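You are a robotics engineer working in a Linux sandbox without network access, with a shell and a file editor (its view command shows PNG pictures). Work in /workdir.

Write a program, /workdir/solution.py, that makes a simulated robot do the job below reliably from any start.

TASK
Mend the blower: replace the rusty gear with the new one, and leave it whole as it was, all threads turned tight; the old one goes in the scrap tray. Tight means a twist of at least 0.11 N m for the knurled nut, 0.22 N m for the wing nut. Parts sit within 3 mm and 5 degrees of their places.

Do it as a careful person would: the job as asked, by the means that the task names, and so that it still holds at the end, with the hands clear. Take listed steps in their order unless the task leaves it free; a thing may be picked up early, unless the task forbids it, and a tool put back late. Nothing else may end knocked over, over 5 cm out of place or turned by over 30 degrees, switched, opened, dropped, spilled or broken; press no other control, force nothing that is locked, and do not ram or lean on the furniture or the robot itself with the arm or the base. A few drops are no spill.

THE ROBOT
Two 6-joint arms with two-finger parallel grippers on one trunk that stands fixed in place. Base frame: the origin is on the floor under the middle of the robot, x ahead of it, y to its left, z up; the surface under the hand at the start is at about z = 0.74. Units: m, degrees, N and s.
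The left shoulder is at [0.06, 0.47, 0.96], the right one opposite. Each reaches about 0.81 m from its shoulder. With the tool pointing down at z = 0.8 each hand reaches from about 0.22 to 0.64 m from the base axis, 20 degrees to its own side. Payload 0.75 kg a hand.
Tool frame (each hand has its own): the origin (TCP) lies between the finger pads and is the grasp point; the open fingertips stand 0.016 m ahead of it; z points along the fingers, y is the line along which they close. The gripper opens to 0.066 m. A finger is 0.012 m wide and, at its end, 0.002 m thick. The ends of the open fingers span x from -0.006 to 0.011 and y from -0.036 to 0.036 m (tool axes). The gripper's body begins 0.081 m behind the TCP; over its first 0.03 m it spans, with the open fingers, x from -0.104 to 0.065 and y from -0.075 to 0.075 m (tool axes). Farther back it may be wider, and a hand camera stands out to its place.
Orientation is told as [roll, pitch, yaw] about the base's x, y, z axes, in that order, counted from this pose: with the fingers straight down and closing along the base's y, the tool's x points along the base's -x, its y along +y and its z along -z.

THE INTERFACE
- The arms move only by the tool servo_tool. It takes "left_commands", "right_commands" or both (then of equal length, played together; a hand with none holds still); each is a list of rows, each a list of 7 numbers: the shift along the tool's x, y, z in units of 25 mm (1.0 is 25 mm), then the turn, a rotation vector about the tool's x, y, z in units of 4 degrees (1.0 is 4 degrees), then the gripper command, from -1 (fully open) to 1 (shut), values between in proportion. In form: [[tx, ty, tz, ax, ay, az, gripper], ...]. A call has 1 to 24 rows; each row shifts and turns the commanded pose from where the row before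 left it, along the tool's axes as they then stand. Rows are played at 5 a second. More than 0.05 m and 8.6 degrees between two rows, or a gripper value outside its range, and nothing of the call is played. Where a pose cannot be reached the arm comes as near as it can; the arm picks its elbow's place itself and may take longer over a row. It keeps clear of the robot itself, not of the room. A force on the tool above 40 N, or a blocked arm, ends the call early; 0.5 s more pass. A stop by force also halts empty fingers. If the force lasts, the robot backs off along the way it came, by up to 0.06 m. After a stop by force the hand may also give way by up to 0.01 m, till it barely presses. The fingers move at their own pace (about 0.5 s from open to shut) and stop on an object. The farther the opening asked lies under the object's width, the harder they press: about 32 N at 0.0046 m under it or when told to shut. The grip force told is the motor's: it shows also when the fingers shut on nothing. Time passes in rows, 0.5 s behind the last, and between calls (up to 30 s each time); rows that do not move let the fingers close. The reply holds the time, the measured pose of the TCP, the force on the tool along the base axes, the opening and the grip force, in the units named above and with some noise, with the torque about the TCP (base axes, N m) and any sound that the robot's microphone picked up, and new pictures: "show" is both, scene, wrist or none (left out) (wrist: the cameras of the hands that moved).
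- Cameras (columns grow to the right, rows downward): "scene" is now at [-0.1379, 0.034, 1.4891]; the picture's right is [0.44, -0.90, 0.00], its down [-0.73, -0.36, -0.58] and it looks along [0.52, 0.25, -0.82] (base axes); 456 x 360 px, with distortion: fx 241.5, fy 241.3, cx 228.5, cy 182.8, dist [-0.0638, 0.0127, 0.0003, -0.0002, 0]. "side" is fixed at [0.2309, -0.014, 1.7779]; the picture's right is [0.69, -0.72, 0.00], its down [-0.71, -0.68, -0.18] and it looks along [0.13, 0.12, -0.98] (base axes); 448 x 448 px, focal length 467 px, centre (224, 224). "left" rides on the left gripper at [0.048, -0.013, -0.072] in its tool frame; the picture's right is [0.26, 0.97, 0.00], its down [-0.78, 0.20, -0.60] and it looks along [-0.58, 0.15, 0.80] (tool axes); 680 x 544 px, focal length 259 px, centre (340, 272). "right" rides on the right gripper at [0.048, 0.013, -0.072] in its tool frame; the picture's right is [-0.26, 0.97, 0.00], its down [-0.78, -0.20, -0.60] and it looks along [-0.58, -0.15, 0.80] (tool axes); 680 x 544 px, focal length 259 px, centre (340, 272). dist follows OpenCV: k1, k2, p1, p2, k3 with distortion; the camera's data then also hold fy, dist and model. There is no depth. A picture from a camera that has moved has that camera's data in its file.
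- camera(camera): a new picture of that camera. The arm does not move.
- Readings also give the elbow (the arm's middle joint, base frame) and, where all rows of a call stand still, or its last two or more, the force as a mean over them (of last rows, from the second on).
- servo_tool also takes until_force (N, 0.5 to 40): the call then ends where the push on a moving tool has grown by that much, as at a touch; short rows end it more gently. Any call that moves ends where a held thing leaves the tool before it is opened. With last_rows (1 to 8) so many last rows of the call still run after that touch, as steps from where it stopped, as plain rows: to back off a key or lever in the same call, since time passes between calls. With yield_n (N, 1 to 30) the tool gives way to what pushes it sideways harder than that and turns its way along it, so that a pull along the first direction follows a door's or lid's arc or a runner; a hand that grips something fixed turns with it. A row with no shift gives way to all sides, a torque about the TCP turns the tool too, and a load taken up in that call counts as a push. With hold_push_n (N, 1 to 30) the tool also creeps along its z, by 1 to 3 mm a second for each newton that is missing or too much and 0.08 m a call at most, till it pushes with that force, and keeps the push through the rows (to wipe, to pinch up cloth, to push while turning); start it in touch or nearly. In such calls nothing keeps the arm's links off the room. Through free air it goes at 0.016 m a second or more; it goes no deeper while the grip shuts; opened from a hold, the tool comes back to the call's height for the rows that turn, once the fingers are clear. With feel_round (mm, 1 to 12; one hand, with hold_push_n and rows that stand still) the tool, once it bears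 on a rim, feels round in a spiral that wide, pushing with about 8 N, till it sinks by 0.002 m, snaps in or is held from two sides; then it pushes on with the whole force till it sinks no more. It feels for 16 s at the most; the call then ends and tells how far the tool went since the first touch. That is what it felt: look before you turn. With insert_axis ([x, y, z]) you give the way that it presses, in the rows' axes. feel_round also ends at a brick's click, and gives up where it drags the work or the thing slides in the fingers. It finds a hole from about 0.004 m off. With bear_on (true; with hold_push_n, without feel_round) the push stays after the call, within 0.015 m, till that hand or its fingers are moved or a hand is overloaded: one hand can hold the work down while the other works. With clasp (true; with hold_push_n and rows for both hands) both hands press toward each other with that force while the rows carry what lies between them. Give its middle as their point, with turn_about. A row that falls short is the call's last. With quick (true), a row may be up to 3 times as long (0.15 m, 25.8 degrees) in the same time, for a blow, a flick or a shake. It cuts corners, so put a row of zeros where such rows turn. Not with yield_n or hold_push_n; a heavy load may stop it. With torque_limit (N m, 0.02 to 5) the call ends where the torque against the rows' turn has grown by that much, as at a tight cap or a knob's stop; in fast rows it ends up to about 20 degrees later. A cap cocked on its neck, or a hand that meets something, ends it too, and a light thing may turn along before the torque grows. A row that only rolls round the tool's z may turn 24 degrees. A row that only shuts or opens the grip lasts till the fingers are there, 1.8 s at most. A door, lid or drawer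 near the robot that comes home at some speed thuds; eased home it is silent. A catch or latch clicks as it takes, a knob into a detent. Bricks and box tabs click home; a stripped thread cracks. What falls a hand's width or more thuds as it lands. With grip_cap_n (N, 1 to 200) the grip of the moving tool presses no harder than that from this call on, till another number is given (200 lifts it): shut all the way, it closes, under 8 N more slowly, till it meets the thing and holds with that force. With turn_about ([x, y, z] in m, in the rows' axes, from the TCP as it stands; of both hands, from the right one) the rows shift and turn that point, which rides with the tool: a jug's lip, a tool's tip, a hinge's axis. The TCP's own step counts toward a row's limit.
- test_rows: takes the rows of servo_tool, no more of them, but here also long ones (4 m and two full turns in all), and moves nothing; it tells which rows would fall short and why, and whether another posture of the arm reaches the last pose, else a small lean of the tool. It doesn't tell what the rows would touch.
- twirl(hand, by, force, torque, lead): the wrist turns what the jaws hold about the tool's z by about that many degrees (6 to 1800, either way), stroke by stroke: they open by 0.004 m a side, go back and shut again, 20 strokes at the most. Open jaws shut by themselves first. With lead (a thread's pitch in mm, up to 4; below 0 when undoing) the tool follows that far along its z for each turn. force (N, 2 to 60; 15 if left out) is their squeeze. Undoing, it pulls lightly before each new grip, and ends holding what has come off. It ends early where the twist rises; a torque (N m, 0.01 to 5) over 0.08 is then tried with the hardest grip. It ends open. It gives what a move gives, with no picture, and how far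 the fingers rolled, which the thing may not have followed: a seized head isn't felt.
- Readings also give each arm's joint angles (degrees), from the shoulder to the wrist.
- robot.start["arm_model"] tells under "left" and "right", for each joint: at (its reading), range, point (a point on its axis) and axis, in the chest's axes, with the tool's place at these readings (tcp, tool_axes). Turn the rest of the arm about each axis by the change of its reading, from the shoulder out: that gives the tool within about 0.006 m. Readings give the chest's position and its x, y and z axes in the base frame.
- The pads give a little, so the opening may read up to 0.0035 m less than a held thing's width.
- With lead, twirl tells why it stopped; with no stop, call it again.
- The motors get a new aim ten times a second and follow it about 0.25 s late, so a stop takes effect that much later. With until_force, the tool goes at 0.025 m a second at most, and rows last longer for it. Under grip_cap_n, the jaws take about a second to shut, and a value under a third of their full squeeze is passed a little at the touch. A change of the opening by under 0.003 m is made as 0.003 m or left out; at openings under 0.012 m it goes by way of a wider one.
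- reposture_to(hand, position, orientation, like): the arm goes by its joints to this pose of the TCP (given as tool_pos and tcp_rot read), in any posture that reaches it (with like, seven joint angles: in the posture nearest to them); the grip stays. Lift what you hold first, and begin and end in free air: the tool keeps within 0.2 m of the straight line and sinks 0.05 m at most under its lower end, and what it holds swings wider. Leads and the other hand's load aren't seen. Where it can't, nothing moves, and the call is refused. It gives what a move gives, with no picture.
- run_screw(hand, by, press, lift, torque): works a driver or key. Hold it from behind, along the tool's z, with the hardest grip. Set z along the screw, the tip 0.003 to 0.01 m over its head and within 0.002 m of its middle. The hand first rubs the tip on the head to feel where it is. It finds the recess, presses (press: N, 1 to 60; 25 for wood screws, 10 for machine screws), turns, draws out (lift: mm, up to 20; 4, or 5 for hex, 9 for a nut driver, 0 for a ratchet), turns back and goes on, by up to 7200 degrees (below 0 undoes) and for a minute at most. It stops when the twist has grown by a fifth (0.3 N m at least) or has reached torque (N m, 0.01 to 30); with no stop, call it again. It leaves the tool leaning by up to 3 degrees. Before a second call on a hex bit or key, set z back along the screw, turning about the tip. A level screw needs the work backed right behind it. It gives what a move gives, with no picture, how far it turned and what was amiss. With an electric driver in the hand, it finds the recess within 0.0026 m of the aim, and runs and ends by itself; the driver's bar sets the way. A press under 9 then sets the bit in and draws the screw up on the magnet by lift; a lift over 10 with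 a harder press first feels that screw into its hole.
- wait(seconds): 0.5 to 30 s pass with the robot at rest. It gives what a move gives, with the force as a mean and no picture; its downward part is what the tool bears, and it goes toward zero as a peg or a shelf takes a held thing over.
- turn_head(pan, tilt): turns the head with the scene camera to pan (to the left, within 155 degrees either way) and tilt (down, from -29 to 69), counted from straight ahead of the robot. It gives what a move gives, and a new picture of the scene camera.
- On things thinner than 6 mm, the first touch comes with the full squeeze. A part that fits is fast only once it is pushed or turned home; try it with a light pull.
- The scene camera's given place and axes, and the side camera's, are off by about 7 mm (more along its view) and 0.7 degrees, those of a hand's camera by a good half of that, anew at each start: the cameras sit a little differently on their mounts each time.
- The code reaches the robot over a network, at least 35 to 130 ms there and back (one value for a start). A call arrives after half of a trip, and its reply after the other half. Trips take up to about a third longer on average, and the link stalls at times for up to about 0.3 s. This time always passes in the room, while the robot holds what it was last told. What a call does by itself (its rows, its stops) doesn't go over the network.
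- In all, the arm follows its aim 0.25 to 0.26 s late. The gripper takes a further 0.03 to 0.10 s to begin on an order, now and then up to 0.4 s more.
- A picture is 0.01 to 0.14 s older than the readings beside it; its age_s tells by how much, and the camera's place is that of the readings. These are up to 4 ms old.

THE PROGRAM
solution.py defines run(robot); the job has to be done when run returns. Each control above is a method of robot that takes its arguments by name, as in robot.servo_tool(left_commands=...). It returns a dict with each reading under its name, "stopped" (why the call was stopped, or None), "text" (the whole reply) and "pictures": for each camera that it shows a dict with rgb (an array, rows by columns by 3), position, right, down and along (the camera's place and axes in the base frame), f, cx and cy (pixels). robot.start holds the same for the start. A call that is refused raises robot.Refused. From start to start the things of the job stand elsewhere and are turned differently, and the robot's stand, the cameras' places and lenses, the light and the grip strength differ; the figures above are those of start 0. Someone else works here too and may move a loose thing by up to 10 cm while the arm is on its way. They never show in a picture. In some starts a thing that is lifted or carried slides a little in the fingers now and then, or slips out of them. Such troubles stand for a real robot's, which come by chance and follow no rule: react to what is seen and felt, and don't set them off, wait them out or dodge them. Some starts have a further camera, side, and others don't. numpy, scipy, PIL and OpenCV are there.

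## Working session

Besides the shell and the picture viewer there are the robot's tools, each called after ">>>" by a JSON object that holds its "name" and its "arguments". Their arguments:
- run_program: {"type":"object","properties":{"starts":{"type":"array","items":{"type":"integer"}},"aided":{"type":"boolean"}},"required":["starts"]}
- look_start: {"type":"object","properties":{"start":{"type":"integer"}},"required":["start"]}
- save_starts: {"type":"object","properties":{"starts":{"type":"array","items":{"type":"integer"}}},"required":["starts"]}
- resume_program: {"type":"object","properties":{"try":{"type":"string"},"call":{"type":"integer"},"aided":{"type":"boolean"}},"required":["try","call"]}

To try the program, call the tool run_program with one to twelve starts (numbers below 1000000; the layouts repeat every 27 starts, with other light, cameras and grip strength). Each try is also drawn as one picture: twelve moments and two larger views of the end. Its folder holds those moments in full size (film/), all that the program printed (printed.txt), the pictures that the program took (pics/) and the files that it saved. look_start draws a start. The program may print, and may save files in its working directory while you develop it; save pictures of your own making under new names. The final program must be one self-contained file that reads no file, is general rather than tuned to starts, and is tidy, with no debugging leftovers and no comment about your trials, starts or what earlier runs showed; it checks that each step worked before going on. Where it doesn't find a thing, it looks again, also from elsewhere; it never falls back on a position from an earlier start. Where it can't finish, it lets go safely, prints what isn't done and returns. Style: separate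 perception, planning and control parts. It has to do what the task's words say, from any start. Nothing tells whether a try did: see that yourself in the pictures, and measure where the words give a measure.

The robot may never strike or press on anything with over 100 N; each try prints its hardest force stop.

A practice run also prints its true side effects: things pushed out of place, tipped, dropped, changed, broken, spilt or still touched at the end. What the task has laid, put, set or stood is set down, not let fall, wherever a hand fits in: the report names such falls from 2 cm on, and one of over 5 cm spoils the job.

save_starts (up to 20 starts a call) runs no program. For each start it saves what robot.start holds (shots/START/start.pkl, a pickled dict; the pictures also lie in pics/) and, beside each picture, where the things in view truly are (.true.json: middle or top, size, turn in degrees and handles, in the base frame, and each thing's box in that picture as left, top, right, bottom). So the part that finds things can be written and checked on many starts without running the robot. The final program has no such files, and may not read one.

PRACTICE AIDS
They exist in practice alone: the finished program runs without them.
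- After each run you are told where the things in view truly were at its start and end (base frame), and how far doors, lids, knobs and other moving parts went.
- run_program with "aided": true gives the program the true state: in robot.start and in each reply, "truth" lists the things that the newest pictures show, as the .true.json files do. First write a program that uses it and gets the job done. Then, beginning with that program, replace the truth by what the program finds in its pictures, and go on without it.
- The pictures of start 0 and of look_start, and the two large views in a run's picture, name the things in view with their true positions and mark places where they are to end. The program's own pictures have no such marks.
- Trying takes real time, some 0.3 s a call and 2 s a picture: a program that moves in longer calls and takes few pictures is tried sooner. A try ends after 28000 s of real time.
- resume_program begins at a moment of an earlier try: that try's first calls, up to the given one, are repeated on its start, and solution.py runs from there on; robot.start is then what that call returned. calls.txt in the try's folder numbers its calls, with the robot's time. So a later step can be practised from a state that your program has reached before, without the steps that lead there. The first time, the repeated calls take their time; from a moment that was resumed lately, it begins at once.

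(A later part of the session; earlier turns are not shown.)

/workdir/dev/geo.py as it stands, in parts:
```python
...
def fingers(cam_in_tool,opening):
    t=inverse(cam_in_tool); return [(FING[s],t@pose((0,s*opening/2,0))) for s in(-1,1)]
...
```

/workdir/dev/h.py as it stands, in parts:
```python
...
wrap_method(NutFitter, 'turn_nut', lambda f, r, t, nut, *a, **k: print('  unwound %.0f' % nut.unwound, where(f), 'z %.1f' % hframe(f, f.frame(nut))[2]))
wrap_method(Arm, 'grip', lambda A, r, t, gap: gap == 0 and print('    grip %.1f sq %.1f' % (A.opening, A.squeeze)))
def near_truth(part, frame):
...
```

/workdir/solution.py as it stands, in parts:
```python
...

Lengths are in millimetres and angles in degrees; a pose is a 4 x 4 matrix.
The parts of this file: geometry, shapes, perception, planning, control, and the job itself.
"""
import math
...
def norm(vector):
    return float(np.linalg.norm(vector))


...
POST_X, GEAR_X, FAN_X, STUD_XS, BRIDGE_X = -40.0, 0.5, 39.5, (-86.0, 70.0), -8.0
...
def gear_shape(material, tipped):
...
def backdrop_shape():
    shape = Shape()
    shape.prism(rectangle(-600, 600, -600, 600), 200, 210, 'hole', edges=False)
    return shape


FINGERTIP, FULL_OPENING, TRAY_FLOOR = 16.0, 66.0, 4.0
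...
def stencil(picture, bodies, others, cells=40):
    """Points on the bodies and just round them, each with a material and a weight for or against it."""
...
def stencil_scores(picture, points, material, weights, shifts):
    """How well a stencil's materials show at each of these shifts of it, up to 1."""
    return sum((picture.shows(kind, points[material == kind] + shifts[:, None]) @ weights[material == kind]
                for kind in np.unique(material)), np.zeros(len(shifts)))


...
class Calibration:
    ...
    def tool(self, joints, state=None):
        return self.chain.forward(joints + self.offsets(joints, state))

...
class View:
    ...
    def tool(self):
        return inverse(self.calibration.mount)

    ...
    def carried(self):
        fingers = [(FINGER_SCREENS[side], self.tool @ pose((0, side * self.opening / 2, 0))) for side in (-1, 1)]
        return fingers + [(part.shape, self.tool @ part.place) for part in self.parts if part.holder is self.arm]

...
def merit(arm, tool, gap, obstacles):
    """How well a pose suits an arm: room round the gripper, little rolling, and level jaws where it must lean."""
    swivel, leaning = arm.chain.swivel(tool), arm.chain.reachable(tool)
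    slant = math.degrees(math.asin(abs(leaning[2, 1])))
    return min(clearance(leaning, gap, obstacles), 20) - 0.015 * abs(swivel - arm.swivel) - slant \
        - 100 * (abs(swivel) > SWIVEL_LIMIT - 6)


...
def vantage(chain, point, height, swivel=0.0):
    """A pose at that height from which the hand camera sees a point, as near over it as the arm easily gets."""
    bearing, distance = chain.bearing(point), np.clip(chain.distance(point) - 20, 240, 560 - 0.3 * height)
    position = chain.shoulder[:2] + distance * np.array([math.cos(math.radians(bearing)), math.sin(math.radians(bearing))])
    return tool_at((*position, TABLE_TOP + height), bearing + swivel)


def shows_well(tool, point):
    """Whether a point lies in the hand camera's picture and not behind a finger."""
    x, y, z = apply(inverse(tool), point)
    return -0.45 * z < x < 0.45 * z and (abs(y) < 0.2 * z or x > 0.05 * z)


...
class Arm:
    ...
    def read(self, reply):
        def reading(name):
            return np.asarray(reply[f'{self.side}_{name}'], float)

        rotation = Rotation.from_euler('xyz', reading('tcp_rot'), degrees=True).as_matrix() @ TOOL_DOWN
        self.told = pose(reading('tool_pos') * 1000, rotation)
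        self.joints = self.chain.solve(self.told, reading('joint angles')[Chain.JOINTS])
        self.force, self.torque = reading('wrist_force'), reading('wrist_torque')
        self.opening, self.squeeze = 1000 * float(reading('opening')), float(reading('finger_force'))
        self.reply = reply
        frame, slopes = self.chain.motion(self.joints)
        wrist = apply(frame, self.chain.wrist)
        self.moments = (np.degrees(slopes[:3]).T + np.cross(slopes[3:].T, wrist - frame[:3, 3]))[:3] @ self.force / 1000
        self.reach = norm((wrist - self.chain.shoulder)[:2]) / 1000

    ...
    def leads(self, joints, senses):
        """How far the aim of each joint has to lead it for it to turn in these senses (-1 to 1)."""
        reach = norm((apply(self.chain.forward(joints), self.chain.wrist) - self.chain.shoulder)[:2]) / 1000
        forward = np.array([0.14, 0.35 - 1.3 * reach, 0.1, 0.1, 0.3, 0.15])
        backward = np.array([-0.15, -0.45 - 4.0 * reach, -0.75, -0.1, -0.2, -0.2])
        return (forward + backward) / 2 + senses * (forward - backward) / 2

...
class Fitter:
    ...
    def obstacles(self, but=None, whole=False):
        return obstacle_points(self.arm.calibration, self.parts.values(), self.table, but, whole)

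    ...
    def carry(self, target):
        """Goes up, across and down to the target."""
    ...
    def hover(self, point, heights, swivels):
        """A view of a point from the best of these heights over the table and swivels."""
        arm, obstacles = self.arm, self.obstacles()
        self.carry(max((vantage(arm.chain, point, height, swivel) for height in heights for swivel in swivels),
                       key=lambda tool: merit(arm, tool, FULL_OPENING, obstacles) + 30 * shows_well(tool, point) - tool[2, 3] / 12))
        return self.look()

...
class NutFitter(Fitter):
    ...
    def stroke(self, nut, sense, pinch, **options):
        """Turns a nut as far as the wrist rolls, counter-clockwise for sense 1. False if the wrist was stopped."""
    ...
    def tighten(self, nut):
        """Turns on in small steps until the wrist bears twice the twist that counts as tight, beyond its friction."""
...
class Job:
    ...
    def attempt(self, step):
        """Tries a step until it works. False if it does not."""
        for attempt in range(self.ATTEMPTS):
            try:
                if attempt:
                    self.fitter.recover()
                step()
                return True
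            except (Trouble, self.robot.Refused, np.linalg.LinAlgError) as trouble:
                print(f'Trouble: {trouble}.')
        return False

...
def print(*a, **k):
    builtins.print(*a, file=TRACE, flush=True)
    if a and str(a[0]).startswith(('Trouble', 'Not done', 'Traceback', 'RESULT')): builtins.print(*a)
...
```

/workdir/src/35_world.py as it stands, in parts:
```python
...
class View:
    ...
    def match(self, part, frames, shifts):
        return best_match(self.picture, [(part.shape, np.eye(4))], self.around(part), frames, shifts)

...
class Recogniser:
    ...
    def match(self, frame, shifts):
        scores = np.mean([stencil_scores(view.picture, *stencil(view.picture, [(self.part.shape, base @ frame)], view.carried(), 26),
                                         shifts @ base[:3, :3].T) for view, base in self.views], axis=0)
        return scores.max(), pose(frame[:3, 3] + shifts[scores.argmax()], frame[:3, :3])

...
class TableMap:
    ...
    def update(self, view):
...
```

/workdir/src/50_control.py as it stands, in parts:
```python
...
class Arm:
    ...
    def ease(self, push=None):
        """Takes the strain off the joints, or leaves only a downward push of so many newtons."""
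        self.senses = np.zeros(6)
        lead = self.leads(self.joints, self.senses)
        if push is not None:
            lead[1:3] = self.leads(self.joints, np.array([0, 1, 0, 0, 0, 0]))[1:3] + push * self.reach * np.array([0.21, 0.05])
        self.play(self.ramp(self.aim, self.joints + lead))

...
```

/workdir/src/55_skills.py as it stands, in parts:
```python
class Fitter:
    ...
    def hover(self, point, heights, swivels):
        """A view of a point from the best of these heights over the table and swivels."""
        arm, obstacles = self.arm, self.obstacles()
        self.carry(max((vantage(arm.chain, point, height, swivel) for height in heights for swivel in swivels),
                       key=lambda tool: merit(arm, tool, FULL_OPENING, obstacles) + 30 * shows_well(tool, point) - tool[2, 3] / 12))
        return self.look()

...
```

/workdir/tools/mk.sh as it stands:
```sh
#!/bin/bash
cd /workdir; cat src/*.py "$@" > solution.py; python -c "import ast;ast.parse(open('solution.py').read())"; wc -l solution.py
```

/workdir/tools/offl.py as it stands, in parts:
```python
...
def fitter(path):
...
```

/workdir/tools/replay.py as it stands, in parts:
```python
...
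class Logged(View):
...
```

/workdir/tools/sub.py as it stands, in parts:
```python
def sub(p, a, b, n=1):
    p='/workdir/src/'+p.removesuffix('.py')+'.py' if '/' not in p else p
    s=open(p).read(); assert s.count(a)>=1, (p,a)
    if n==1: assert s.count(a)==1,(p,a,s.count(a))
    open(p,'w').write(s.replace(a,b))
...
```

```bash
cd /workdir && cat src/10_shape.py src/15_parts.py; sed -n 258,305p src/35_world.py
```

```text
# ======================================================================================
# Shapes
# ======================================================================================

# How each material looks beside the wooden table top: the shift of its hue, as log(red / green) and
# log(blue / green), how far that may stray, and its least and greatest relative brightness.
TABLE_HUE = (0.15, -0.29)
MATERIALS = {
    'table': (0.0, 0.0, 0.08, 0.3, 1.6), 'green': (-0.39, 0.13, 0.12, 0.15, 1.4),
    'label': (0.03, -0.34, 0.13, 0.4, 1.8), 'bolt': (-0.10, 0.21, 0.13, 0.15, 2.0),
    'steel': (-0.14, 0.26, 0.10, 0.15, 2.5), 'iron': (-0.15, 0.29, 0.10, 0.05, 1.0),
    'brass': (0.05, -0.46, 0.17, 0.15, 2.8), 'rust': (0.13, 0.08, 0.12, 0.15, 1.2),
    'handle': (0.27, -0.2, 0.15, 0.2, 1.8), 'red': (0.75, 0.3, 0.25, 0.2, 1.6),
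    'paper': (-0.11, 0.18, 0.07, 1.3, 4.0), 'finger': (-0.15, 0.26, 0.12, 0.01, 0.45),
    'mirror': (-0.08, 0.06, 1.0, 0.15, 1.3), 'hole': (0.0, 0.0, 9.0, 0.01, 9.0), 'unknown': (0.0, 0.0, 9.0, 0.01, 9.0),
}
MATERIAL = {name: index for index, name in enumerate(MATERIALS)}
LOOKS = np.array(list(MATERIALS.values()))


class Shape:
    """A rigid body: convex solids, which hide things, and the edges that show in a picture."""

    def __init__(self):
        self.solids, self.cones = [], []
        self.corners, self.points, self.steps = np.zeros((3, 0, 3))

    def solid(self, corners, material):
        corners = np.asarray(corners, float)
        planes = np.unique(ConvexHull(corners).equations.round(6), axis=0)
        centre = corners.mean(axis=0)
        radius = np.linalg.norm(corners - centre, axis=1).max()
        self.solids.append((planes, MATERIAL[material], centre, radius))
        if material != 'unknown':
            self.corners = np.vstack([self.corners, corners])

    def line(self, start, end, spacing=1.2):
        start, end = np.asarray(start, float), np.asarray(end, float)
        count = max(1, int(norm(end - start) / spacing + 0.37))
        step = (end - start) / count
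        self.points = np.vstack([self.points, start + np.outer(np.arange(count) + 0.5, step)])
        self.steps = np.vstack([self.steps, np.tile(step, (count, 1))])

    def loop(self, corners, spacing=1.2):
        for start, end in zip(corners, np.roll(corners, -1, axis=0)):
            self.line(start, end, spacing)

    def circle(self, radius, z, centre=(0, 0)):
        count = 180 if radius > 40 else 72 if radius > 7 else 24
        self.points = np.vstack([self.points, at_height(ring(radius, count, centre), z)])
        self.steps = np.vstack([self.steps, at_height(ring(radius * 2 * math.pi / count, count, start=90), 0)])

    def prism(self, outline, z0, z1, material, edges=True, spacing=1.2):
        low, high = at_height(outline, z0), at_height(outline, z1)
        self.solid(np.vstack([low, high]), material)
        if edges:
            self.loop(high, spacing)
        if edges and z1 - z0 > 1:
            self.loop(low, spacing)
            for start, end in zip(low, high):
                self.line(start, end, spacing)

    def lathe(self, profile, material, centre=(0, 0), edges=True):
        """A body of revolution about a vertical axis; the profile lists (radius, z) from the bottom up."""
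        for (r0, z0), (r1, z1) in zip(profile, profile[1:]):
            if z1 > z0:
                sides = 48 if r0 > 40 else 24 if r0 > 7 else 12
                self.solid(np.vstack([at_height(ring(r0, sides, centre), z0),
                                      at_height(ring(r1, sides, centre), z1)]), material)
                if edges:
                    self.cones.append((*centre, r0, z0, r1, z1))
        for radius, z in profile if edges else ():
            self.circle(radius, z, centre)

    def hole(self, radius, z, centre=(0, 0), material='hole'):
        """A round patch on a level face: the mouth of a hole, or a face that looks unlike the body's sides."""
        lift = 0.05 if material == 'hole' else 0.02
        self.prism(ring(radius, 24, centre), z - 0.1, z + lift, material, edges=False)
        self.circle(radius, z, centre)

    def cog(self, teeth, z0, z1, material, underside, module=1.5):
        root, tip = module * (teeth / 2 - 1.25), module * (teeth / 2 + 1)
        tooth = np.array([[root - 0.1, -0.97 * module], [tip, -0.36 * module], [tip, 0.36 * module], [root - 0.1, 0.97 * module]])
        self.lathe([(root, z0), (root, z1)], material, edges=False)
        outline = []
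        for angle in np.arange(teeth) * 360 / teeth:
            outline.extend(turned := tooth @ turn((0, 0, angle))[:2, :2].T)
            self.prism(turned, z0, z1, material, edges=False)
        self.loop(at_height(outline, z1), 1.5)
        if underside:
            self.loop(at_height(outline, z0), 1.5)
            self.hole(4.3, z0 + 0.05)

    def edges(self, eye):
        """Points on the edges and the steps along them, with the outlines of the cones as seen from the eye."""
        points, steps = [self.points], [self.steps]
        for x, y, r0, z0, r1, z1 in self.cones:
            radius = r0 + (r1 - r0) * (eye[2] - z0) / (z1 - z0)
            spread = math.acos(np.clip(radius / max(math.hypot(eye[0] - x, eye[1] - y), 1e-6), -1, 1))
            count = max(1, int((z1 - z0) / 1.2 + 0.37))
            for side in (-spread, spread):
                angle = math.atan2(eye[1] - y, eye[0] - x) + side
                out = np.array([math.cos(angle), math.sin(angle)])
                step = np.r_[out * (r1 - r0), z1 - z0] / count
                points.append(np.r_[out * r0 + (x, y), z0] + np.outer(np.arange(count) + 0.5, step))
                steps.append(np.tile(step * (0.05 < spread < math.pi - 0.05), (count, 1)))
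        return np.vstack(points), np.vstack(steps)


def cast(bodies, eye, directions):
    """Follows rays into (shape, pose) bodies; gives the distance, material and normal of each first hit."""
    distance = np.full(len(directions), np.inf)
    material = np.full(len(directions), MATERIAL['table'])
    normal = np.tile(UP, (len(directions), 1))
    for shape, frame in bodies:
        origin, rays = apply(inverse(frame), eye), directions @ frame[:3, :3]
        for planes, kind, centre, radius in shape.solids:
            offset = centre - origin
            near = np.flatnonzero(offset @ offset - (rays @ offset) ** 2 < radius ** 2)
            if not len(near):
                continue
            slope = rays[near] @ planes[:, :3].T
            crossing = -(planes[:, :3] @ origin + planes[:, 3]) / np.where(np.abs(slope) < 1e-9, 1e-9, slope)
            entries = np.where(slope <= -1e-9, crossing, -np.inf)
            enter, leave = entries.max(axis=1), np.where(slope > -1e-9, crossing, np.inf).min(axis=1)
            hit = (enter < leave) & (enter > 0) & (enter < distance[near])
            distance[near[hit]], material[near[hit]] = enter[hit], kind
            normal[near[hit]] = planes[entries[hit].argmax(axis=1), :3] @ frame[:3, :3].T
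    return distance, material, normal


TABLE_TOP = 740.0
POST_X, GEAR_X, FAN_X, STUD_XS, BRIDGE_X = -40.0, 0.5, 39.5, (-86.0, 70.0), -8.0
CRANK_LENGTH = 78.5
HANDLE_TOP, POST_TOP, SQUARE_TOP, HUB_TOP, STUD_TOP, PIN_TOP = 178.0, 140.2, 129.6, 118.0, 104.0, 93.0
HOUSING_TOP, WHEEL_HEIGHT, THREAD_PITCH, THREAD_LENGTH = 50.0, 67.6, 1.25, 6 * 360


def finger_outline(opening, length=1.0):
    """The tapering ends of both fingers in the tool's frame; length is the share of the taper to model."""
    shape = Shape()
    for side in (-1, 1):
        mirror, apart = np.array([1, side, 1]), np.array([0, opening / 2, 0])
        tip = (at_height(rectangle(-2.0, 7.9, 0.0, 1.9), FINGERTIP) + apart) * mirror
        root = (np.array([[-19.7, 4.8, -35], [18.4, 5.9, -35], [18.4, 23.4, -35], [-19.7, 23.4, -35]]) + apart) * mirror
        root = tip + (root - tip) * length
        rest = [(x, y, z) for x, z in ((24, -38), (24, -64), (-30, -64), (-21, -38)) for y in (5, 28)]
        shape.solid(np.vstack([tip, root]), 'finger')
        shape.solid(np.vstack([root, (rest + apart) * mirror]), 'unknown')
        shape.loop(tip, 1.0)
        for start, end in zip(tip[::2], root[::2]):
            shape.line(start, start + 0.8 * (end - start), 1.0)
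    return shape


def finger_screen(side):
    """What one finger hides, with a small margin, from its inner face outward."""
    shape, mirror = Shape(), np.array([1, side, 1])
    waist = [(-21, 4.3, -35), (19, 5.2, -35), (19.5, 24.5, -35), (-21, 24.5, -35)]
    root = [(x, y, z) for x, z in ((24, -45), (24, -56), (19.5, -62), (19.5, -80), (-30, -60), (-30, -80))
            for y in (5.5, 27)]
    shape.solid(np.vstack([at_height(rectangle(-2.4, 8.3, -0.2, 2.2), FINGERTIP + 0.3), waist]) * mirror, 'unknown')
    shape.solid(np.vstack([waist, root]) * mirror, 'unknown')
    return shape


def housing_shape():
    shape = Shape()
    shape.lathe([(97, 0), (101, 4), (101, 22), (106, 22), (106, 28), (101, 28), (101, 46), (97, 50)], 'green')
    for centre in ring(88, 8, start=22):
        shape.prism(ring(4.6, 6, centre, 30), 50, 53, 'bolt')
    shape.prism(rectangle(-35, 35, -72, -48), 50, 50.3, 'label')
    shape.solid([(x, 60 + y, 26 + z) for x in (40, 146) for y, z in ring(25, 12)], 'green')
    for x in STUD_XS:
        shape.lathe([(8, 50), (8, 86)], 'iron', (x, 0))
    for x, top in [(POST_X, POST_TOP), (GEAR_X, PIN_TOP), (FAN_X, PIN_TOP)] + [(x, STUD_TOP) for x in STUD_XS]:
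        shape.lathe([(4, 50), (4, top - 1), (3, top)], 'mirror', (x, 0), False)
        shape.hole(3, top, (x, 0), 'steel')
    shape.lathe([(8.5, 50), (8.5, 62)], 'unknown', (POST_X, 0), False)
    shape.lathe([(14, 52), (14, 60)], 'unknown', (FAN_X, 0), False)
    return shape


def gear_shape(material, tipped):
    shape = Shape()
    shape.cog(36, 0, 8, material, tipped)
    shape.lathe([(12, 8), (12, 18)], 'unknown', edges=False)
    shape.lathe([(7.8, 18), (7.8, 33)], material)
    shape.hole(4.3, 33)
    return shape


def wheel_shape(tipped):
    shape = Shape()
    shape.cog(40, 0, 8, 'iron', tipped)
    shape.lathe([(12, 8), (12, 56)], 'iron')
    shape.prism(rectangle(-7.85, 7.85, -7.85, 7.85), 56, WHEEL_HEIGHT, 'steel')
    shape.hole(4.7, WHEEL_HEIGHT)
    return shape


def bridge_shape(tipped):
    shape = Shape()
    shape.prism(rectangle(-92, 92, -19, 19), 0, 8, 'green')
    for x in (POST_X, GEAR_X, FAN_X, *STUD_XS):
        for z in (8, 0.05)[:1 + tipped]:
            shape.hole(12.55 if x == POST_X else 4.55, z, (x - BRIDGE_X, 0))
    return shape


def wing_nut_shape(tipped):
    shape, sides = Shape(), 'steel' if tipped else 'mirror'
    shape.lathe([(9.4, 0), (7.85, 11.7)], sides)
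    shape.hole(7.85, 11.7, material='steel')
    shape.hole(4.35, 11.7)
    ear = np.array([(7.5, 11.2), (13, 22.6), (17.7, 24.2), (21.8, 21.5), (22.4, 16.4), (17.8, 8), (8, 2)])
    for side in (-1, 1):
        faces = np.array([[(side * x, y, z) for x, z in ear] for y in (-1.8, 1.8)])
        shape.solid(faces.reshape(-1, 3), sides)
        shape.solid(faces[:, :5].reshape(-1, 3) * (1, 0.97, 1) + (0, 0, 0.1), 'steel')
        for face in faces:
            for start, end in zip(face, face[1:]):
                shape.line(start, end)
    return shape


def crank_shape(tipped):
    shape = Shape()
    shape.prism(rectangle(-15.8, 15.8, -15.8, 15.8), 0, 11.6, 'iron')
    for z in (11.5, -0.05)[:1 + tipped]:
        shape.prism(rectangle(-8.9, 8.9, -8.9, 8.9), z, z + 0.15, 'hole')
    shape.prism(rectangle(15.8, 88, -7.5, 7.5), 0, 7.8, 'iron')
    shape.lathe([(7.8, 8), (11.5, 38), (10.5, 54), (6, 58)], 'handle', (CRANK_LENGTH, 0))
    return shape


def knurled_nut_shape(tipped):
    shape = Shape()
    foot = [(11.7, 0), (11.7, 3), (14.4, 3)] if tipped else [(13.6, 0)]
    shape.lathe(foot + [(15, 3.4), (15, 13), (13.3, 17)], 'brass')
    if tipped:
        shape.hole(4.3, 0.05)
    return shape


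def tray_shape(_):
    shape = Shape()
    shape.prism(rectangle(-70, 70, -50, 50), 0, TRAY_FLOOR, 'red')
    for wall in ((-70, -67, -50, 50), (67, 70, -50, 50), (-70, 70, -50, -47), (-70, 70, 47, 50)):
        shape.prism(rectangle(*wall), TRAY_FLOOR, 28, 'red', edges=False)
    shape.loop(at_height(rectangle(-70, 70, -50, 50), 28), 2.5)
    return shape


def backdrop_shape():
    shape = Shape()
    shape.prism(rectangle(-600, 600, -600, 600), 200, 210, 'hole', edges=False)
    return shape


FINGERTIP, FULL_OPENING, TRAY_FLOOR = 16.0, 66.0, 4.0
FINGER_SCREENS = {side: finger_screen(side) for side in (-1, 1)}
HOUSING, BACKDROP = housing_shape(), backdrop_shape()
    def tumble(self, match):
        """Turns the part this way and that while its colours match better."""
        middle, shifts = pose(self.part.middle), lattice((3, 3, 3), 1.5)
        for angle in (14, 10, 6):
            for axis in np.eye(6)[3:]:
                frames = [nudged(match[1] @ middle, axis * sense * angle) @ inverse(middle) for sense in (-1, 1)]
                match = max([match] + [self.match(frame, shifts) for frame in frames], key=lambda other: other[0])
        return match

    def fit(self, frame):
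        """Fits the edges in each view in turn. Gives a score, the pose, and whether both edges and colours bear it out."""
        covariance, fits = np.linalg.inv(spread(3, 8)), []
        for view, base in 2 * self.views:
            both, guess = np.kron(np.eye(2), base[:3, :3]), base @ frame
            prior = np.linalg.inv(both @ covariance @ both.T)
            if len(fits) < 2:
                guess = fit_shape(view.picture, self.part.shape, guess, prior, view.around(self.part), spans=(7, 5, 4)).pose
            fits.append(view.fit_part(self.part, guess, prior))
            frame = inverse(base) @ fits[-1].pose
            covariance = both.T @ np.linalg.inv(fits[-1].information + 0.3 * prior) @ both + np.eye(6)
        support, length, holes = np.mean([(fit.support, fit.length, fit.holes) for fit in fits[2:]], axis=0)
        colour = self.match(frame, lattice((1, 1, 1), 1))[0]
        return support * math.sqrt(length) * colour * (1 + holes), frame, min(support, colour) > 0.3

    def recognise(self, point):
        """If the part is made out near this point of the ground, it takes that place, and is no longer tipped if it stands."""
        matches = list(self.rough_matches(point))
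        least = 0.6 * max(score for score, _ in matches)
        matches = [self.match(frame, lattice((3, 3, 4.5), 1.5)) for score, frame in matches if score >= least]
        fits = [self.fit(frame) for match in matches for _, frame in (match, self.tumble(match))]
        _, frame, good = max(fits, key=lambda fit: fit[0], default=(0, None, False))
        if not good:
            return False
        self.part.tipped = tilt_of(frame) > 10 or frame[2, 3] > TABLE_TOP + 6
        self.part.place = frame if self.part.tipped else upright(*frame[:3, 3], yaw_of(frame))
        return True


def spot(picture, bodies, period, step, known=()):
    """A rough pose on the table of these bodies, from the head camera, apart from known ones; None if not seen."""
    camera = inverse(picture.told)
    picture.blank([(shape, camera @ frame) for shape, frame in known])
    frames = [camera @ upright(420, 0, TABLE_TOP, yaw) for yaw in range(0, period or 1, 12)]
    score, frame = best_match(picture, bodies, [], frames, lattice((250, 650, 0), step) @ camera[:3, :3].T)
    return picture.told @ frame if score > 0.3 else None


class TableMap:
```

```bash
cd /workdir && cat src/20_percept.py; tools/mk.sh; python - <<'E'
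import ast,re,collections
src=open('/workdir/solution.py').read()
tree=ast.parse(src)
defs=set()
for n in ast.walk(tree):
    if isinstance(n,(ast.FunctionDef,ast.ClassDef)): defs.add(n.name)
    if isinstance(n,ast.Name) and isinstance(n.ctx,ast.Store): defs.add(n.id)
    if isinstance(n,ast.Attribute) and isinstance(n.ctx,ast.Store): defs.add(n.attr)
    if isinstance(n,ast.arg): defs.add(n.arg)
    if isinstance(n,ast.alias): defs.add((n.asname or n.name).split('.')[0])
loads=collections.Counter()
for n in ast.walk(tree):
    if isinstance(n,ast.Name) and isinstance(n.ctx,ast.Load): loads[n.id]+=1
    if isinstance(n,ast.Attribute) and isinstance(n.ctx,ast.Load): loads[n.attr]+=1
print('unused', sorted(d for d in defs if not loads[d]))
print('max line', max(map(len,src.split('\n'))), sum(len(l)>125 for l in src.split('\n')))
for f in ast.walk(tree):
    if isinstance(f,ast.FunctionDef):
        st={n.id for n in ast.walk(f) if isinstance(n,ast.Name) and isinstance(n.ctx,ast.Store)}|{a.arg for a in f.args.args}
        ld={n.id for n in ast.walk(f) if isinstance(n,ast.Name) and isinstance(n.ctx,ast.Load)}
        u=st-ld-{'_','self'}
        if u: print(f.name,u)
E
```

```text
# ======================================================================================
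# Perception
# ======================================================================================

def tones_of(colours):
    """The two hue figures and the log brightness of colours."""
    logs = np.log(np.asarray(colours, np.float32) + 6.0)
    brightness = np.log(np.mean(colours, axis=-1) + 1.0)
    return np.stack([logs[..., 0] - logs[..., 1], logs[..., 2] - logs[..., 1], brightness], axis=-1)


def table_tones(rgb):
    """How the table top looks in this picture; all other colours are judged against it."""
    tones = tones_of(cv2.blur(rgb, (5, 5))[::5, ::5]).reshape(-1, 3)
    tones, middle = tones[tones[:, 2] > math.log(35)], np.r_[TABLE_HUE, math.log(100)]
    for radius in (0.14, 0.11, 0.08, 0.06, 0.05):
        near = np.linalg.norm(tones[:, :2] - middle[:2], axis=1) < radius
        if near.sum() > 60:
            middle = np.median(tones[near], axis=0)
    return middle


class Picture:
    """A picture with its lens; points are given in the camera's frame (right, down, along)."""

    def __init__(self, data):
        self.rgb = np.asarray(data['rgb'])[..., :3].astype(np.float32)
        self.focal = np.array([data['f'], data.get('fy', data['f'])], float)
        self.centre = np.array([data['cx'], data['cy']], float) - 0.5
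        self.radial = np.asarray(data.get('dist', np.zeros(5)), float)[:2]
        axes = Rotation.from_matrix(np.array([data['right'], data['down'], data['along']], float).T)
        self.told = pose(np.asarray(data['position'], float) * 1000, axes.as_matrix())
        self.table, self.blurred = table_tones(self.rgb), cv2.GaussianBlur(self.rgb, (0, 0), 0.8)
        self.unblank()

    def project(self, points):
        flat = points[..., :2] / np.maximum(points[..., 2:], 1e-3)
        if self.radial.any():
            square = np.minimum((flat ** 2).sum(axis=-1, keepdims=True), 2.5)
            flat = flat * (1 + self.radial[0] * square + self.radial[1] * square ** 2)
        return flat * self.focal + self.centre

    def rays(self, pixels):
        seen = flat = (np.asarray(pixels, float) - self.centre) / self.focal
        for _ in range(6 if self.radial.any() else 0):
            square = (flat ** 2).sum(axis=-1, keepdims=True)
            flat = seen / (1 + self.radial[0] * square + self.radial[1] * square ** 2)
        return unit(np.concatenate([flat, np.ones_like(flat[..., :1])], axis=-1))

    def inside(self, pixels, margin=0):
        height, width = self.rgb.shape[:2]
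        return ((pixels >= margin) & (pixels <= np.array([width, height]) - 1 - margin)).all(axis=-1)

    def sample(self, pixels, image=None):
        """Values of the image at a two-dimensional array of pixels."""
        pixels = pixels.astype(np.float32)
        return cv2.remap(self.rgb if image is None else image, pixels[..., 0], pixels[..., 1],
                         cv2.INTER_LINEAR, borderMode=cv2.BORDER_REPLICATE)

    def likeness(self, colours, material):
        """From 0 to 1: how well colours suit a material. The hue of overexposed ones tells little."""
        look, tones = LOOKS[material], tones_of(colours) - self.table
        stray = ((tones[..., :2] - look[..., :2]) ** 2).sum(axis=-1) / look[..., 2] ** 2
        stray = stray / np.where(colours.max(axis=-1) > 245, 9, 1)
        excess = tones[..., 2] - np.clip(tones[..., 2], np.log(look[..., 3]), np.log(look[..., 4]))
        return np.exp(-0.5 * (stray + (excess / 0.2) ** 2))

    def blank(self, bodies, least=0.0):
        """Leaves out of later matches the bare table, and what these bodies cover if it has the least likeness to them."""
        height, width = self.rgb.shape[:2]
        grid = np.stack(np.meshgrid(np.arange(2, width, 5), np.arange(2, height, 5)), axis=-1)
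        distance, material, _ = cast(bodies, np.zeros(3), self.rays(grid.reshape(-1, 2)))
        self.blanked, self.maps = np.zeros((height, width), bool), {}
        self.bare = self.likeness(self.blurred, MATERIAL['table'])
        for kind in np.unique(material[np.isfinite(distance)]):
            covered = cv2.dilate((material == kind).reshape(grid.shape[:2]).astype(np.uint8), np.ones((3, 3)))
            covered = cv2.resize(covered, (width, height), interpolation=cv2.INTER_NEAREST) > 0
            self.blanked[covered] |= self.likeness(self.blurred[covered], kind) >= least

    def blank_wide(self, width):
        """Also leaves out whatever else is wider than so many pixels, with its corners and fringes."""
        other = cv2.medianBlur((~self.blanked & (self.bare < 0.25)).astype(np.uint8), 5)
        wide = cv2.morphologyEx(other, cv2.MORPH_OPEN, np.ones((width, width)))
        for _ in range(width // 2):
            wide = cv2.dilate(wide, np.ones((5, 5))) & other
        self.blanked |= cv2.dilate(wide, np.ones((9, 9))) > 0

    def unblank(self):
        self.blanked, self.bare, self.maps = False, 0.0, {}

    def shows(self, material, points, beyond=0.15):
        """The likeness to a material at the places where points appear; beyond, where they do not."""
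        if material not in self.maps:
            self.maps[material] = np.where(self.blanked, beyond, self.likeness(self.blurred, material) * (1 - self.bare))
        pixels = self.project(points)
        inside = self.inside(pixels) & (points[..., 2] > 5)
        column, row = np.moveaxis((pixels * inside[..., None]).round().astype(int), -1, 0)
        return np.where(inside, self.maps[material][row, column], beyond)


EDGE_VARIANCE = 6.0
Edges = namedtuple('Edges', 'index points pixels normals weights sides')

# A fitted pose with its information, the share and the length of the edges that were found, and that share for holes alone.
Fit = namedtuple('Fit', 'pose information support length holes')


def visible_edges(picture, shape, frame, others):
    """The edges of a shape that should show clearly, with the materials to both sides of each."""
    eye = np.zeros(3)
    points, steps = shape.edges(inverse(frame)[:3, 3])
    ahead = apply(frame, points)
    pixels = picture.project(ahead)
    along = picture.project(apply(frame, points + steps / 2)) - picture.project(apply(frame, points - steps / 2))
    length = np.linalg.norm(along, axis=1)
    index = np.flatnonzero((ahead[:, 2] > 10) & picture.inside(pixels, 4) & (length > 0.15))
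    bodies = [(shape, frame)] + list(others)
    distance = cast(bodies, eye, unit(ahead[index]))[0]
    index = index[distance > np.linalg.norm(ahead[index], axis=1) - 0.6]
    normals = unit(along[index])[:, ::-1] * (1, -1)
    across = pixels[index, None] + normals[:, None] * np.array([-3.0, -1.0, 1.0, 3.0])[:, None]
    _, material, facing = cast(bodies, eye, picture.rays(across.reshape(-1, 2)))
    material, facing = material.reshape(-1, 4), facing.reshape(-1, 4, 3)
    change = np.where(material[:, 1:] != material[:, :-1], 1.0,
                      0.4 * ((facing[:, 1:] * facing[:, :-1]).sum(axis=2) < 0.8))
    weights = change[:, 1] * (1 - 0.7 * change[:, 0]) * (1 - 0.7 * change[:, 2]) * np.minimum(length[index], 4)
    weights[(material == MATERIAL['unknown']).any(axis=1)] = 0
    keep = weights > 0
    index = index[keep]
    return Edges(index, points[index], pixels[index], normals[keep], weights[keep], material[keep, 1:3])


def find_edges(picture, edges, pixels, span):
    """Searches across each edge for the colour step that suits it; gives its offset and a confidence."""
    reach = int(2 * span) + 6
    offsets = np.arange(-reach, reach + 1) * 0.5
    line = pixels[:, None] + edges.normals[:, None] * offsets[:, None]
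    aside = (edges.normals[:, ::-1] * (0.8, -0.8))[:, None]
    profile = (picture.sample(line - aside) + picture.sample(line) + picture.sample(line + aside)) / 3
    slope = cv2.filter2D(profile, -1, np.array([[-0.5, -1, -0.9, 0, 0.9, 1, 0.5]], np.float32) / 4.4)
    strength = np.linalg.norm(slope, axis=2)
    middle, before, after = strength[:, 5:-5], strength[:, 4:-6], strength[:, 6:-4]
    low, high = profile[:, 1:-9], profile[:, 9:-1]
    suits = (picture.likeness(low, edges.sides[:, :1]) + 0.1) * (picture.likeness(high, edges.sides[:, 1:]) + 0.1)
    contrast = middle / (4 + 0.06 * (low + high).mean(axis=2))
    score = ((middle >= before) & (middle > after)) * suits * contrast ** 2 / (0.3 + contrast ** 2)
    best = (score * np.sqrt(contrast) * np.exp(-0.7 * (offsets[5:-5] / span) ** 2)).argmax(axis=1)
    pick = np.arange(len(best)), best
    bend = np.minimum(before[pick] + after[pick] - 2 * middle[pick], -1e-6)
    fine = np.clip(0.5 * (before[pick] - after[pick]) / bend, -0.5, 0.5)
    return offsets[5:-5][best] + 0.5 * fine, np.minimum(score[pick], 1.0)


def edge_slopes(picture, edges, frame):
    """How far each edge moves across itself in the picture for each component of a nudge."""
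    ahead = apply(frame, edges.points)
    flat = edges.normals * picture.focal
    shift = np.c_[flat, -(flat * ahead[:, :2]).sum(axis=1) / ahead[:, 2]] / ahead[:, 2:]
    return np.c_[shift, np.radians(np.cross(ahead - frame[:3, 3], shift))]


def fit_shape(picture, shape, frame, prior, others=(), riders=(), spans=(6, 4, 2.5, 2), centre=None):
    """Moves a shape (its pose in the camera's frame) until its edges lie on those of the picture.

    prior is the 6 x 6 information on a nudge away from centre. others hide it, as do riders, which move with it.
    """
    centre = frame if centre is None else centre
    edges = None
    for span in spans:
        if edges is None or np.abs(picture.project(apply(frame, edges.points)) - edges.pixels).max() > 1.5:
            edges = visible_edges(picture, shape, frame, list(others) + [(s, frame @ f) for s, f in riders])
        if len(edges.index) < 8:
            return Fit(frame, np.zeros((6, 6)), 0.0, 0.0, 0.0)
        seen_at = picture.project(apply(frame, edges.points))
        offsets, confidence = find_edges(picture, edges, seen_at, span)
        for scale in np.array([0.6, 0.4, 0.3, 0.22, 0.22]) * span:
            miss = offsets - ((picture.project(apply(frame, edges.points)) - seen_at) * edges.normals).sum(axis=1)
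            weights = edges.weights * confidence / (1 + (miss / scale) ** 2) ** 2 / EDGE_VARIANCE
            slopes = edge_slopes(picture, edges, frame)
            information = slopes.T @ (slopes * weights[:, None])
            pull = slopes.T @ (weights * miss) - prior @ difference(frame, centre)
            frame = nudged(frame, np.linalg.solve(information + prior * (1 + scale ** 2), pull))
    found = edges.weights * (confidence > 0.15) * (np.abs(miss) < 0.9)
    at_hole = (edges.sides == MATERIAL['hole']).any(axis=1)
    return Fit(frame, information, found.sum() / edges.weights.sum(), found.sum(),
               (found[at_hole].sum() + 3) / (edges.weights[at_hole].sum() + 3))


def square_angle(picture, frame):
    """How far the square on top of the crank wheel is turned against this pose of it; 0 if it does not show clearly."""
    angles = np.arange(-45, 45, 1.5)
    side = np.stack(np.meshgrid(np.arange(6, 9.9, 0.3), np.linspace(-5.5, 5.5, 12), WHEEL_HEIGHT, indexing='ij'), axis=-1)
    points = np.array([apply(frame @ upright(0, 0, 0, angle + quarter), side[:, :, 0])
                       for angle in angles for quarter in (0, 90, 180, 270)])
    lines = np.log(picture.sample(picture.project(points).reshape(-1, 12, 2)).mean(axis=2) + 10).mean(axis=1)
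    lines = lines.reshape(len(angles), 4, -1)
    scores = np.abs(lines[..., 2:] - lines[..., :-2]).max(axis=2).sum(axis=1)
    return angles[scores.argmax()] if scores.max() > 2.1 * np.median(scores) else 0.0


def spread(shift, angle, axes=np.eye(3)):
    """The information of independent errors along and about the given axes."""
    sigma = np.r_[np.broadcast_to(shift, 3), np.broadcast_to(angle, 3)]
    both = np.kron(np.eye(2), axes[:3, :3])
    return both @ np.diag(sigma ** -2.0) @ both.T


def stencil(picture, bodies, others, cells=40):
    """Points on the bodies and just round them, each with a material and a weight for or against it."""
    corners = np.vstack([apply(frame, shape.corners) for shape, frame in bodies])
    pixels = picture.project(corners[corners[:, 2] > 5]) if (corners[:, 2] > 5).any() else np.zeros((1, 2))
    low, high = np.clip([pixels.min(axis=0), pixels.max(axis=0)], 0, picture.rgb.shape[1::-1])
    step = max(math.sqrt(np.prod(high - low)) / cells, 0.7)
    grid = np.stack(np.meshgrid(*[np.arange(a - 3 * step, b + 3 * step, step) for a, b in zip(low, high)]), axis=-1)
    rays = picture.rays(grid.reshape(-1, 2))
    distance, material, _ = cast(bodies, np.zeros(3), rays)
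    own = np.isfinite(distance)
    if not own.any():
        return np.zeros((0, 3)), np.zeros(0, int), np.zeros(0)
    gap, nearest = distance_transform_edt(~own.reshape(grid.shape[:2]), return_indices=True)
    nearest = np.ravel_multi_index(nearest, grid.shape[:2]).ravel()
    distance, material = distance[nearest], material[nearest]
    cover, covering, _ = cast(others, np.zeros(3), rays)
    keep = (gap.ravel() < 3.1) & (cover > distance) & (LOOKS[material, 2] < 1) & (own | (covering != material))
    keep &= picture.inside(grid.reshape(-1, 2))
    weights = np.zeros(len(rays))
    for kind in np.unique(material[keep & own]):
        group = keep & own & (material == kind)
        weights[group] = group.sum() ** -0.5
    weights /= max(weights.sum(), 1e-9)
    weights[keep & ~own] = -0.8 / max((keep & ~own).sum(), 1)
    return rays[keep] * distance[keep, None], material[keep], weights[keep]


def stencil_scores(picture, points, material, weights, shifts):
    """How well a stencil's materials show at each of these shifts of it, up to 1."""
    return sum((picture.shows(kind, points[material == kind] + shifts[:, None]) @ weights[material == kind]
                for kind in np.unique(material)), np.zeros(len(shifts)))


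def best_match(picture, bodies, others, frames, shifts, cells=40):
    """Tries the bodies (placed in each frame) at all shifts; gives the best score and its frame."""
    best = (-1.0, frames[0])
    for frame in frames:
        sample = stencil(picture, [(shape, frame @ place) for shape, place in bodies], others, cells)
        if len(sample[0]) < 20:
            continue
        tried = shifts
        if len(shifts) > 300:
            tried = shifts[np.argsort(-stencil_scores(picture, *(column[::7] for column in sample), shifts))[:150]]
        values = stencil_scores(picture, *sample, tried)
        if values.max() > best[0]:
            best = (float(values.max()), pose(frame[:3, 3] + tried[values.argmax()], frame[:3, :3]))
    return best


def lattice(reach, step):
    """Points at regular steps within the given reach along each axis."""
    axes = [np.arange(-(extent // step), extent // step + 1) * step for extent in reach]
    return np.stack(np.meshgrid(*axes), axis=-1).reshape(-1, len(reach))
2356 solution.py
unused ['_', '__init__', 'squeeze']
max line 133 10
```

```bash
cd /workdir && export PYTHONPATH=tools:$PYTHONPATH && awk 'length>124 {print FILENAME":"FNR": "$0}' src/*.py; cat tools/sub.py; ls shots | head -40; python -c "import numpy; print(numpy.__version__, issubclass(numpy.linalg.LinAlgError, ValueError))"
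```

```text
src/10_shape.py:85:         tooth = np.array([[root - 0.1, -0.97 * module], [tip, -0.36 * module], [tip, 0.36 * module], [root - 0.1, 0.97 * module]])
src/35_world.py:245:         scores = np.mean([stencil_scores(view.picture, *stencil(view.picture, [(self.part.shape, base @ frame)], view.carried(), 26),
src/35_world.py:283:         """If the part is made out near this point of the ground, it takes that place, and is no longer tipped if it stands."""
src/40_plan.py:99:     """How far the fingertips stay above the floor (a height for each point), and the rest of the gripper beyond a margin."""
src/40_plan.py:148:     """The way to take a tipped part from which it is best stood up, unlike the tool's poses tried before; None if there is none."""
src/40_plan.py:150:     near = np.vstack([own, obstacles[np.linalg.norm(obstacles[:, :2] - own[:, :2].mean(axis=0), axis=1) < part.radius + 70]])
src/40_plan.py:195:         total = cost + np.maximum(45 - spare, 0) / 5 + abs(swivel - arm.swivel) / 200 + slant / 10 + 0.5 * (abs(swivel) > 120)
src/50_control.py:200:             lead[1:3] = self.leads(self.joints, np.array([0, 1, 0, 0, 0, 0]))[1:3] + push * self.reach * np.array([0.21, 0.05])
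src/55_skills.py:129:                        key=lambda tool: merit(arm, tool, FULL_OPENING, obstacles) + 30 * shows_well(tool, point) - tool[2, 3] / 12))
src/55_skills.py:260:         """Finds a loose part. While it is tipped or hemmed in, it is picked up and set down as upright as the hand can lean."""
src/57_nuts.py:79:         """Tries whether the pinched nut comes away with a light pull and without sliding; if not, it is left on its stud."""
src/57_nuts.py:91:         """Ends with the nut in the fingers. One that has jammed or sunk back at the thread's end is first run on a little."""
src/57_nuts.py:154:             tight = not self.stroke(nut, -1, pinch, rate=8 if left < 2.2 else 24, torque_limit=nut.tight) and self.tighten(nut)
def sub(p, a, b, n=1):
    p='/workdir/src/'+p.removesuffix('.py')+'.py' if '/' not in p else p
    s=open(p).read(); assert s.count(a)>=1, (p,a)
    if n==1: assert s.count(a)==1,(p,a,s.count(a))
    open(p,'w').write(s.replace(a,b))
def between(p, a, b, new):
    p='/workdir/src/'+p.removesuffix('.py')+'.py' if '/' not in p else p
    s=open(p).read(); i=s.index(a); j=s.index(b,i+1) if b else len(s)
    open(p,'w').write(s[:i]+new+s[j:])
0
1
10
11
12
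13
14
15
16
17
18
19
2
20
21
22
23
24
25
26
3
4
5
6
7
8
9
2.3.5 True
```

```bash
cd /workdir && export PYTHONPATH=tools:$PYTHONPATH && python - <<'E'
from sub import *
sub('00_head', '''Lengths are in millimetres and angles in degrees; a pose is a 4 x 4 matrix.
The parts of this file: geometry, shapes, perception, planning, control, and the job itself.
''', '''The head camera finds the blower roughly. A hand camera then fits models of the housing and the parts to its
pictures, which also shows where the soft arm truly is. Each step is checked by sight or feel, and is tried again
from whatever state a mishap has left.

Lengths are in millimetres and angles in degrees; a pose is a 4 x 4 matrix.
The parts of this file: geometry, shapes, perception, planning, control, and the job itself.
''')
sub('10_shape', '''        tooth = np.array([[root - 0.1, -0.97 * module], [tip, -0.36 * module], [tip, 0.36 * module], [root - 0.1, 0.97 * module]])
''', '''        tooth = np.c_[(root - 0.1, tip, tip, root - 0.1), module * np.array([-0.97, -0.36, 0.36, 0.97])]
''')
sub('15_parts', '''TABLE_TOP = 740.0
POST_X''', '''# The blower's measures, in the frame of its housing: on the table under its middle, with x along its row of pins.
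TABLE_TOP = 740.0
POST_X''')
sub('15_parts', '''def backdrop_shape():
''', '''def backdrop_shape():
    """A screen of no known colour in the camera's frame, for things that show against something other than the table."""
''')
sub('15_parts', '''def gear_shape(material, tipped):
''', '''def gear_shape(material, tipped):
    """Like the other parts' shapes, it stands on z = 0, and has the edges of its underside only if it may be tipped."""
''')
sub('35_world', '''        scores = np.mean([stencil_scores(view.picture, *stencil(view.picture, [(self.part.shape, base @ frame)], view.carried(), 26),
                                         shifts @ base[:3, :3].T) for view, base in self.views], axis=0)
''', '''        scores = np.zeros(len(shifts))
        for view, base in self.views:
            sample = stencil(view.picture, [(self.part.shape, base @ frame)], view.carried(), 26)
            scores += stencil_scores(view.picture, *sample, shifts @ base[:3, :3].T) / len(self.views)
''')
sub('35_world', '''If the part is made out near this point of the ground, it takes that place, and is no longer tipped if it stands.''', '''If the part is made out near this point of the ground, it takes that place; if it stands, it is not tipped.''')
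sub('40_plan', '''How far the fingertips stay above the floor (a height for each point), and the rest of the gripper beyond a margin.''', '''How far the fingertips stay above the floor (a height for each point), or the gripper's body beyond a margin.''')
sub('40_plan', '''The way to take a tipped part from which it is best stood up, unlike the tool's poses tried before; None if there is none.''', '''The best way to take a tipped part and stand it up, unlike the tool's poses tried before; None if there is none.''')
sub('40_plan', '''    near = np.vstack([own, obstacles[np.linalg.norm(obstacles[:, :2] - own[:, :2].mean(axis=0), axis=1) < part.radius + 70]])
''', '''    distances = np.linalg.norm(obstacles[:, :2] - own[:, :2].mean(axis=0), axis=1)
    near = np.vstack([own, obstacles[distances < part.radius + 70]])
''')
sub('40_plan', '''        total = cost + np.maximum(45 - spare, 0) / 5 + abs(swivel - arm.swivel) / 200 + slant / 10 + 0.5 * (abs(swivel) > 120)
''', '''        rolling = abs(swivel - arm.swivel) / 200 + 0.5 * (abs(swivel) > 120)
        total = cost + np.maximum(45 - spare, 0) / 5 + slant / 10 + rolling
''')
sub('50_control', '''            lead[1:3] = self.leads(self.joints, np.array([0, 1, 0, 0, 0, 0]))[1:3] + push * self.reach * np.array([0.21, 0.05])
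''', '''            sinking = self.leads(self.joints, np.array([0, 1, 0, 0, 0, 0]))
            lead[1:3] = sinking[1:3] + push * self.reach * np.array([0.21, 0.05])
''')
sub('50_control', '''        self.opening, self.squeeze = 1000 * float(reading('opening')), float(reading('finger_force'))
        self.reply = reply
''', '''        self.opening, self.reply = 1000 * float(reading('opening')), reply
''')
sub('55_skills', '''        self.carry(max((vantage(arm.chain, point, height, swivel) for height in heights for swivel in swivels),
                       key=lambda tool: merit(arm, tool, FULL_OPENING, obstacles) + 30 * shows_well(tool, point) - tool[2, 3] / 12))
''', '''
        def worth(tool):
            return merit(arm, tool, FULL_OPENING, obstacles) + 30 * shows_well(tool, point) - tool[2, 3] / 12

        self.carry(max((vantage(arm.chain, point, height, swivel) for height in heights for swivel in swivels), key=worth))
''')
sub('55_skills', '''Finds a loose part. While it is tipped or hemmed in, it is picked up and set down as upright as the hand can lean.''', '''Finds a loose part. While it is tipped or hemmed in, it is moved and set down as upright as the hand can lean.''')
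sub('57_nuts', '''Tries whether the pinched nut comes away with a light pull and without sliding; if not, it is left on its stud.''', '''Whether the pinched nut comes away with a light pull and without sliding; if not, it is left on its stud.''')
sub('57_nuts', '''Ends with the nut in the fingers. One that has jammed or sunk back at the thread's end is first run on a little.''', '''Ends with the nut in the fingers. One that jams or sinks back at the thread's end is first run on a little.''')
sub('57_nuts', '''            tight = not self.stroke(nut, -1, pinch, rate=8 if left < 2.2 else 24, torque_limit=nut.tight) and self.tighten(nut)
''', '''            ran_freely = self.stroke(nut, -1, pinch, rate=8 if left < 2.2 else 24, torque_limit=nut.tight)
            tight = not ran_freely and self.tighten(nut)
''')
sub('60_job', '''except (Trouble, self.robot.Refused, np.linalg.LinAlgError) as trouble:''', '''except (Trouble, self.robot.Refused, ValueError) as trouble:''')
sub('/workdir/dev/h.py', "print('    grip %.1f sq %.1f' % (A.opening, A.squeeze))", "print('    grip %.1f sq %.1f' % (A.opening, A.reply[A.side + '_finger_force']))")
E
tools/mk.sh; diff <(cat old/src_w14/*.py) solution.py | grep -c '^[<>]'; awk 'length>124' solution.py; cat tools/offl.py | head -30; sed -n 1,40p tools/replay.py
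```

```text
2371 solution.py
51
"""Offline fitter from a saved state."""
import sys,pickle,types,os,numpy as np,glob
ns={}; exec(''.join(open(f).read() for f in sorted(glob.glob('/workdir/src/*.py'))),ns); globals().update(ns)
np.set_printoptions(precision=2,suppress=True,linewidth=200)
def fitter(path):
    d=pickle.load(open(path,'rb')); st=dict(pickle.load(open('/workdir/shots/0/start.pkl','rb'))); st['arm_model']=d['model']; st['chest position']=d['chest']
    f=NutFitter(types.SimpleNamespace(start=st)); arms={A.side:A for A in f.arms}; f.housing,f.arm=d['housing'],arms.get(d['arm']); f.table.bare,f.table.leaflet=d['table']
    for s,a in d['arms'].items():
        A=arms[s]; A.joints=A.aim=a['aim']
        if a['cal']: A.calibration=Calibration(A.chain,np.eye(4),np.eye(4)); A.calibration.__dict__.update(a['cal'])
    for k,(place,mounted,holder) in d['parts'].items():
        p=f.parts[k]; p.place,p.mounted,p.holder=place,mounted,arms.get(holder); p.tipped,p.width=d['tipped'][k]
        if holder: arms[holder].load=p
    return f
"""Offline views from a log."""
from offl import *
import v as V
class Logged(View):
    tool=base=housing=None
    def __init__(s,e):
        s.picture=V.picture(ns,e); s.tool,s.base,s.housing,s.opening=e['tool'],e['base'],e['housing'],e['opening']; s.arm='arm'; s.P=P=job_parts(); s.parts=list(P.values())
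        for k,p in P.items():
            if k not in e['parts']: p.place=None; p.mounted=False; continue
            p.tipped=k in e['tipped']; p.holder='arm' if k in e['held'] else None
            h=inverse(s.housing)@e['parts'][k]
            p.mounted=p.holder is None and p.seat is not None and norm((h-p.seat)[:2,3])<6 and h[2,3]>45
            p.place=inverse(s.carrier(p))@e['parts'][k]
def log(run): return pickle.load(open(sorted(glob.glob(f'/workdir/runs/{run}'))[0]+'/log.pkl','rb'))
def true(e,name):
    t=e['truth']; t=t if isinstance(t,list) else t['things']
    return [x for x in t if x['name'] in name]
```

```bash
cd /workdir && export PYTHONPATH=tools:$PYTHONPATH && cat > /tmp/reg.py <<'E'
import glob, pickle, types, numpy as np, sys
import offl, replay
def load(d):
    ns={}; exec(''.join(open(f).read() for f in sorted(glob.glob(d+'/*.py'))),ns); return ns
out=[]
for d in ('old/src_w14','src'):
    ns=load(d); offl.__dict__.update(ns); res=[]
    res.append(ns['wheel_shape'](True).points)
    f=offl.fitter('runs/067_start48/t02.state'); p=f.parts['inner']; p.tipped=True
    f.arm.calibration
    pin=ns['choose_pinch'](f.arm,p,f.obstacles(p),[]); res.append(pin.tool if pin else 0)
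    f=offl.fitter('runs/067_start42/t01.state'); p=f.held
    res.append(ns['choose_parking'](f.arm,f.arm,p,f.table,f.obstacles(whole=True)))
    got=[]; f.arm.play=lambda aims,**k: got.append(aims[-1]); f.arm.ease(4); res.append(got[0])
    f.carry=lambda t: got.append(t); f.look=lambda: None; f.hover(np.array([400,300,740.]),(130,170),range(-150,151,30)); res.append(got[-1])
    L=replay.log('067_start48'); vs=[replay.Logged(L[i]) for i in (45,46)]; part=vs[0].P['inner']; part.tipped=True
    R=ns['Recogniser'](vs,part); s,fr=R.match(ns['upright'](479,246,740),ns['lattice']((9,9,0),3)); res+= [s,fr]
    out.append(res)
print([float(np.abs(np.array(a)-np.array(b)).max()) for a,b in zip(*out)])
E
python /tmp/reg.py; ls
```

```text
[0.0, 0.0, 0.0, 0.0, 0.0, 0.0, 0.0]
dev
old
out
pics
runs
shots
solution.py
src
start0
tools
```

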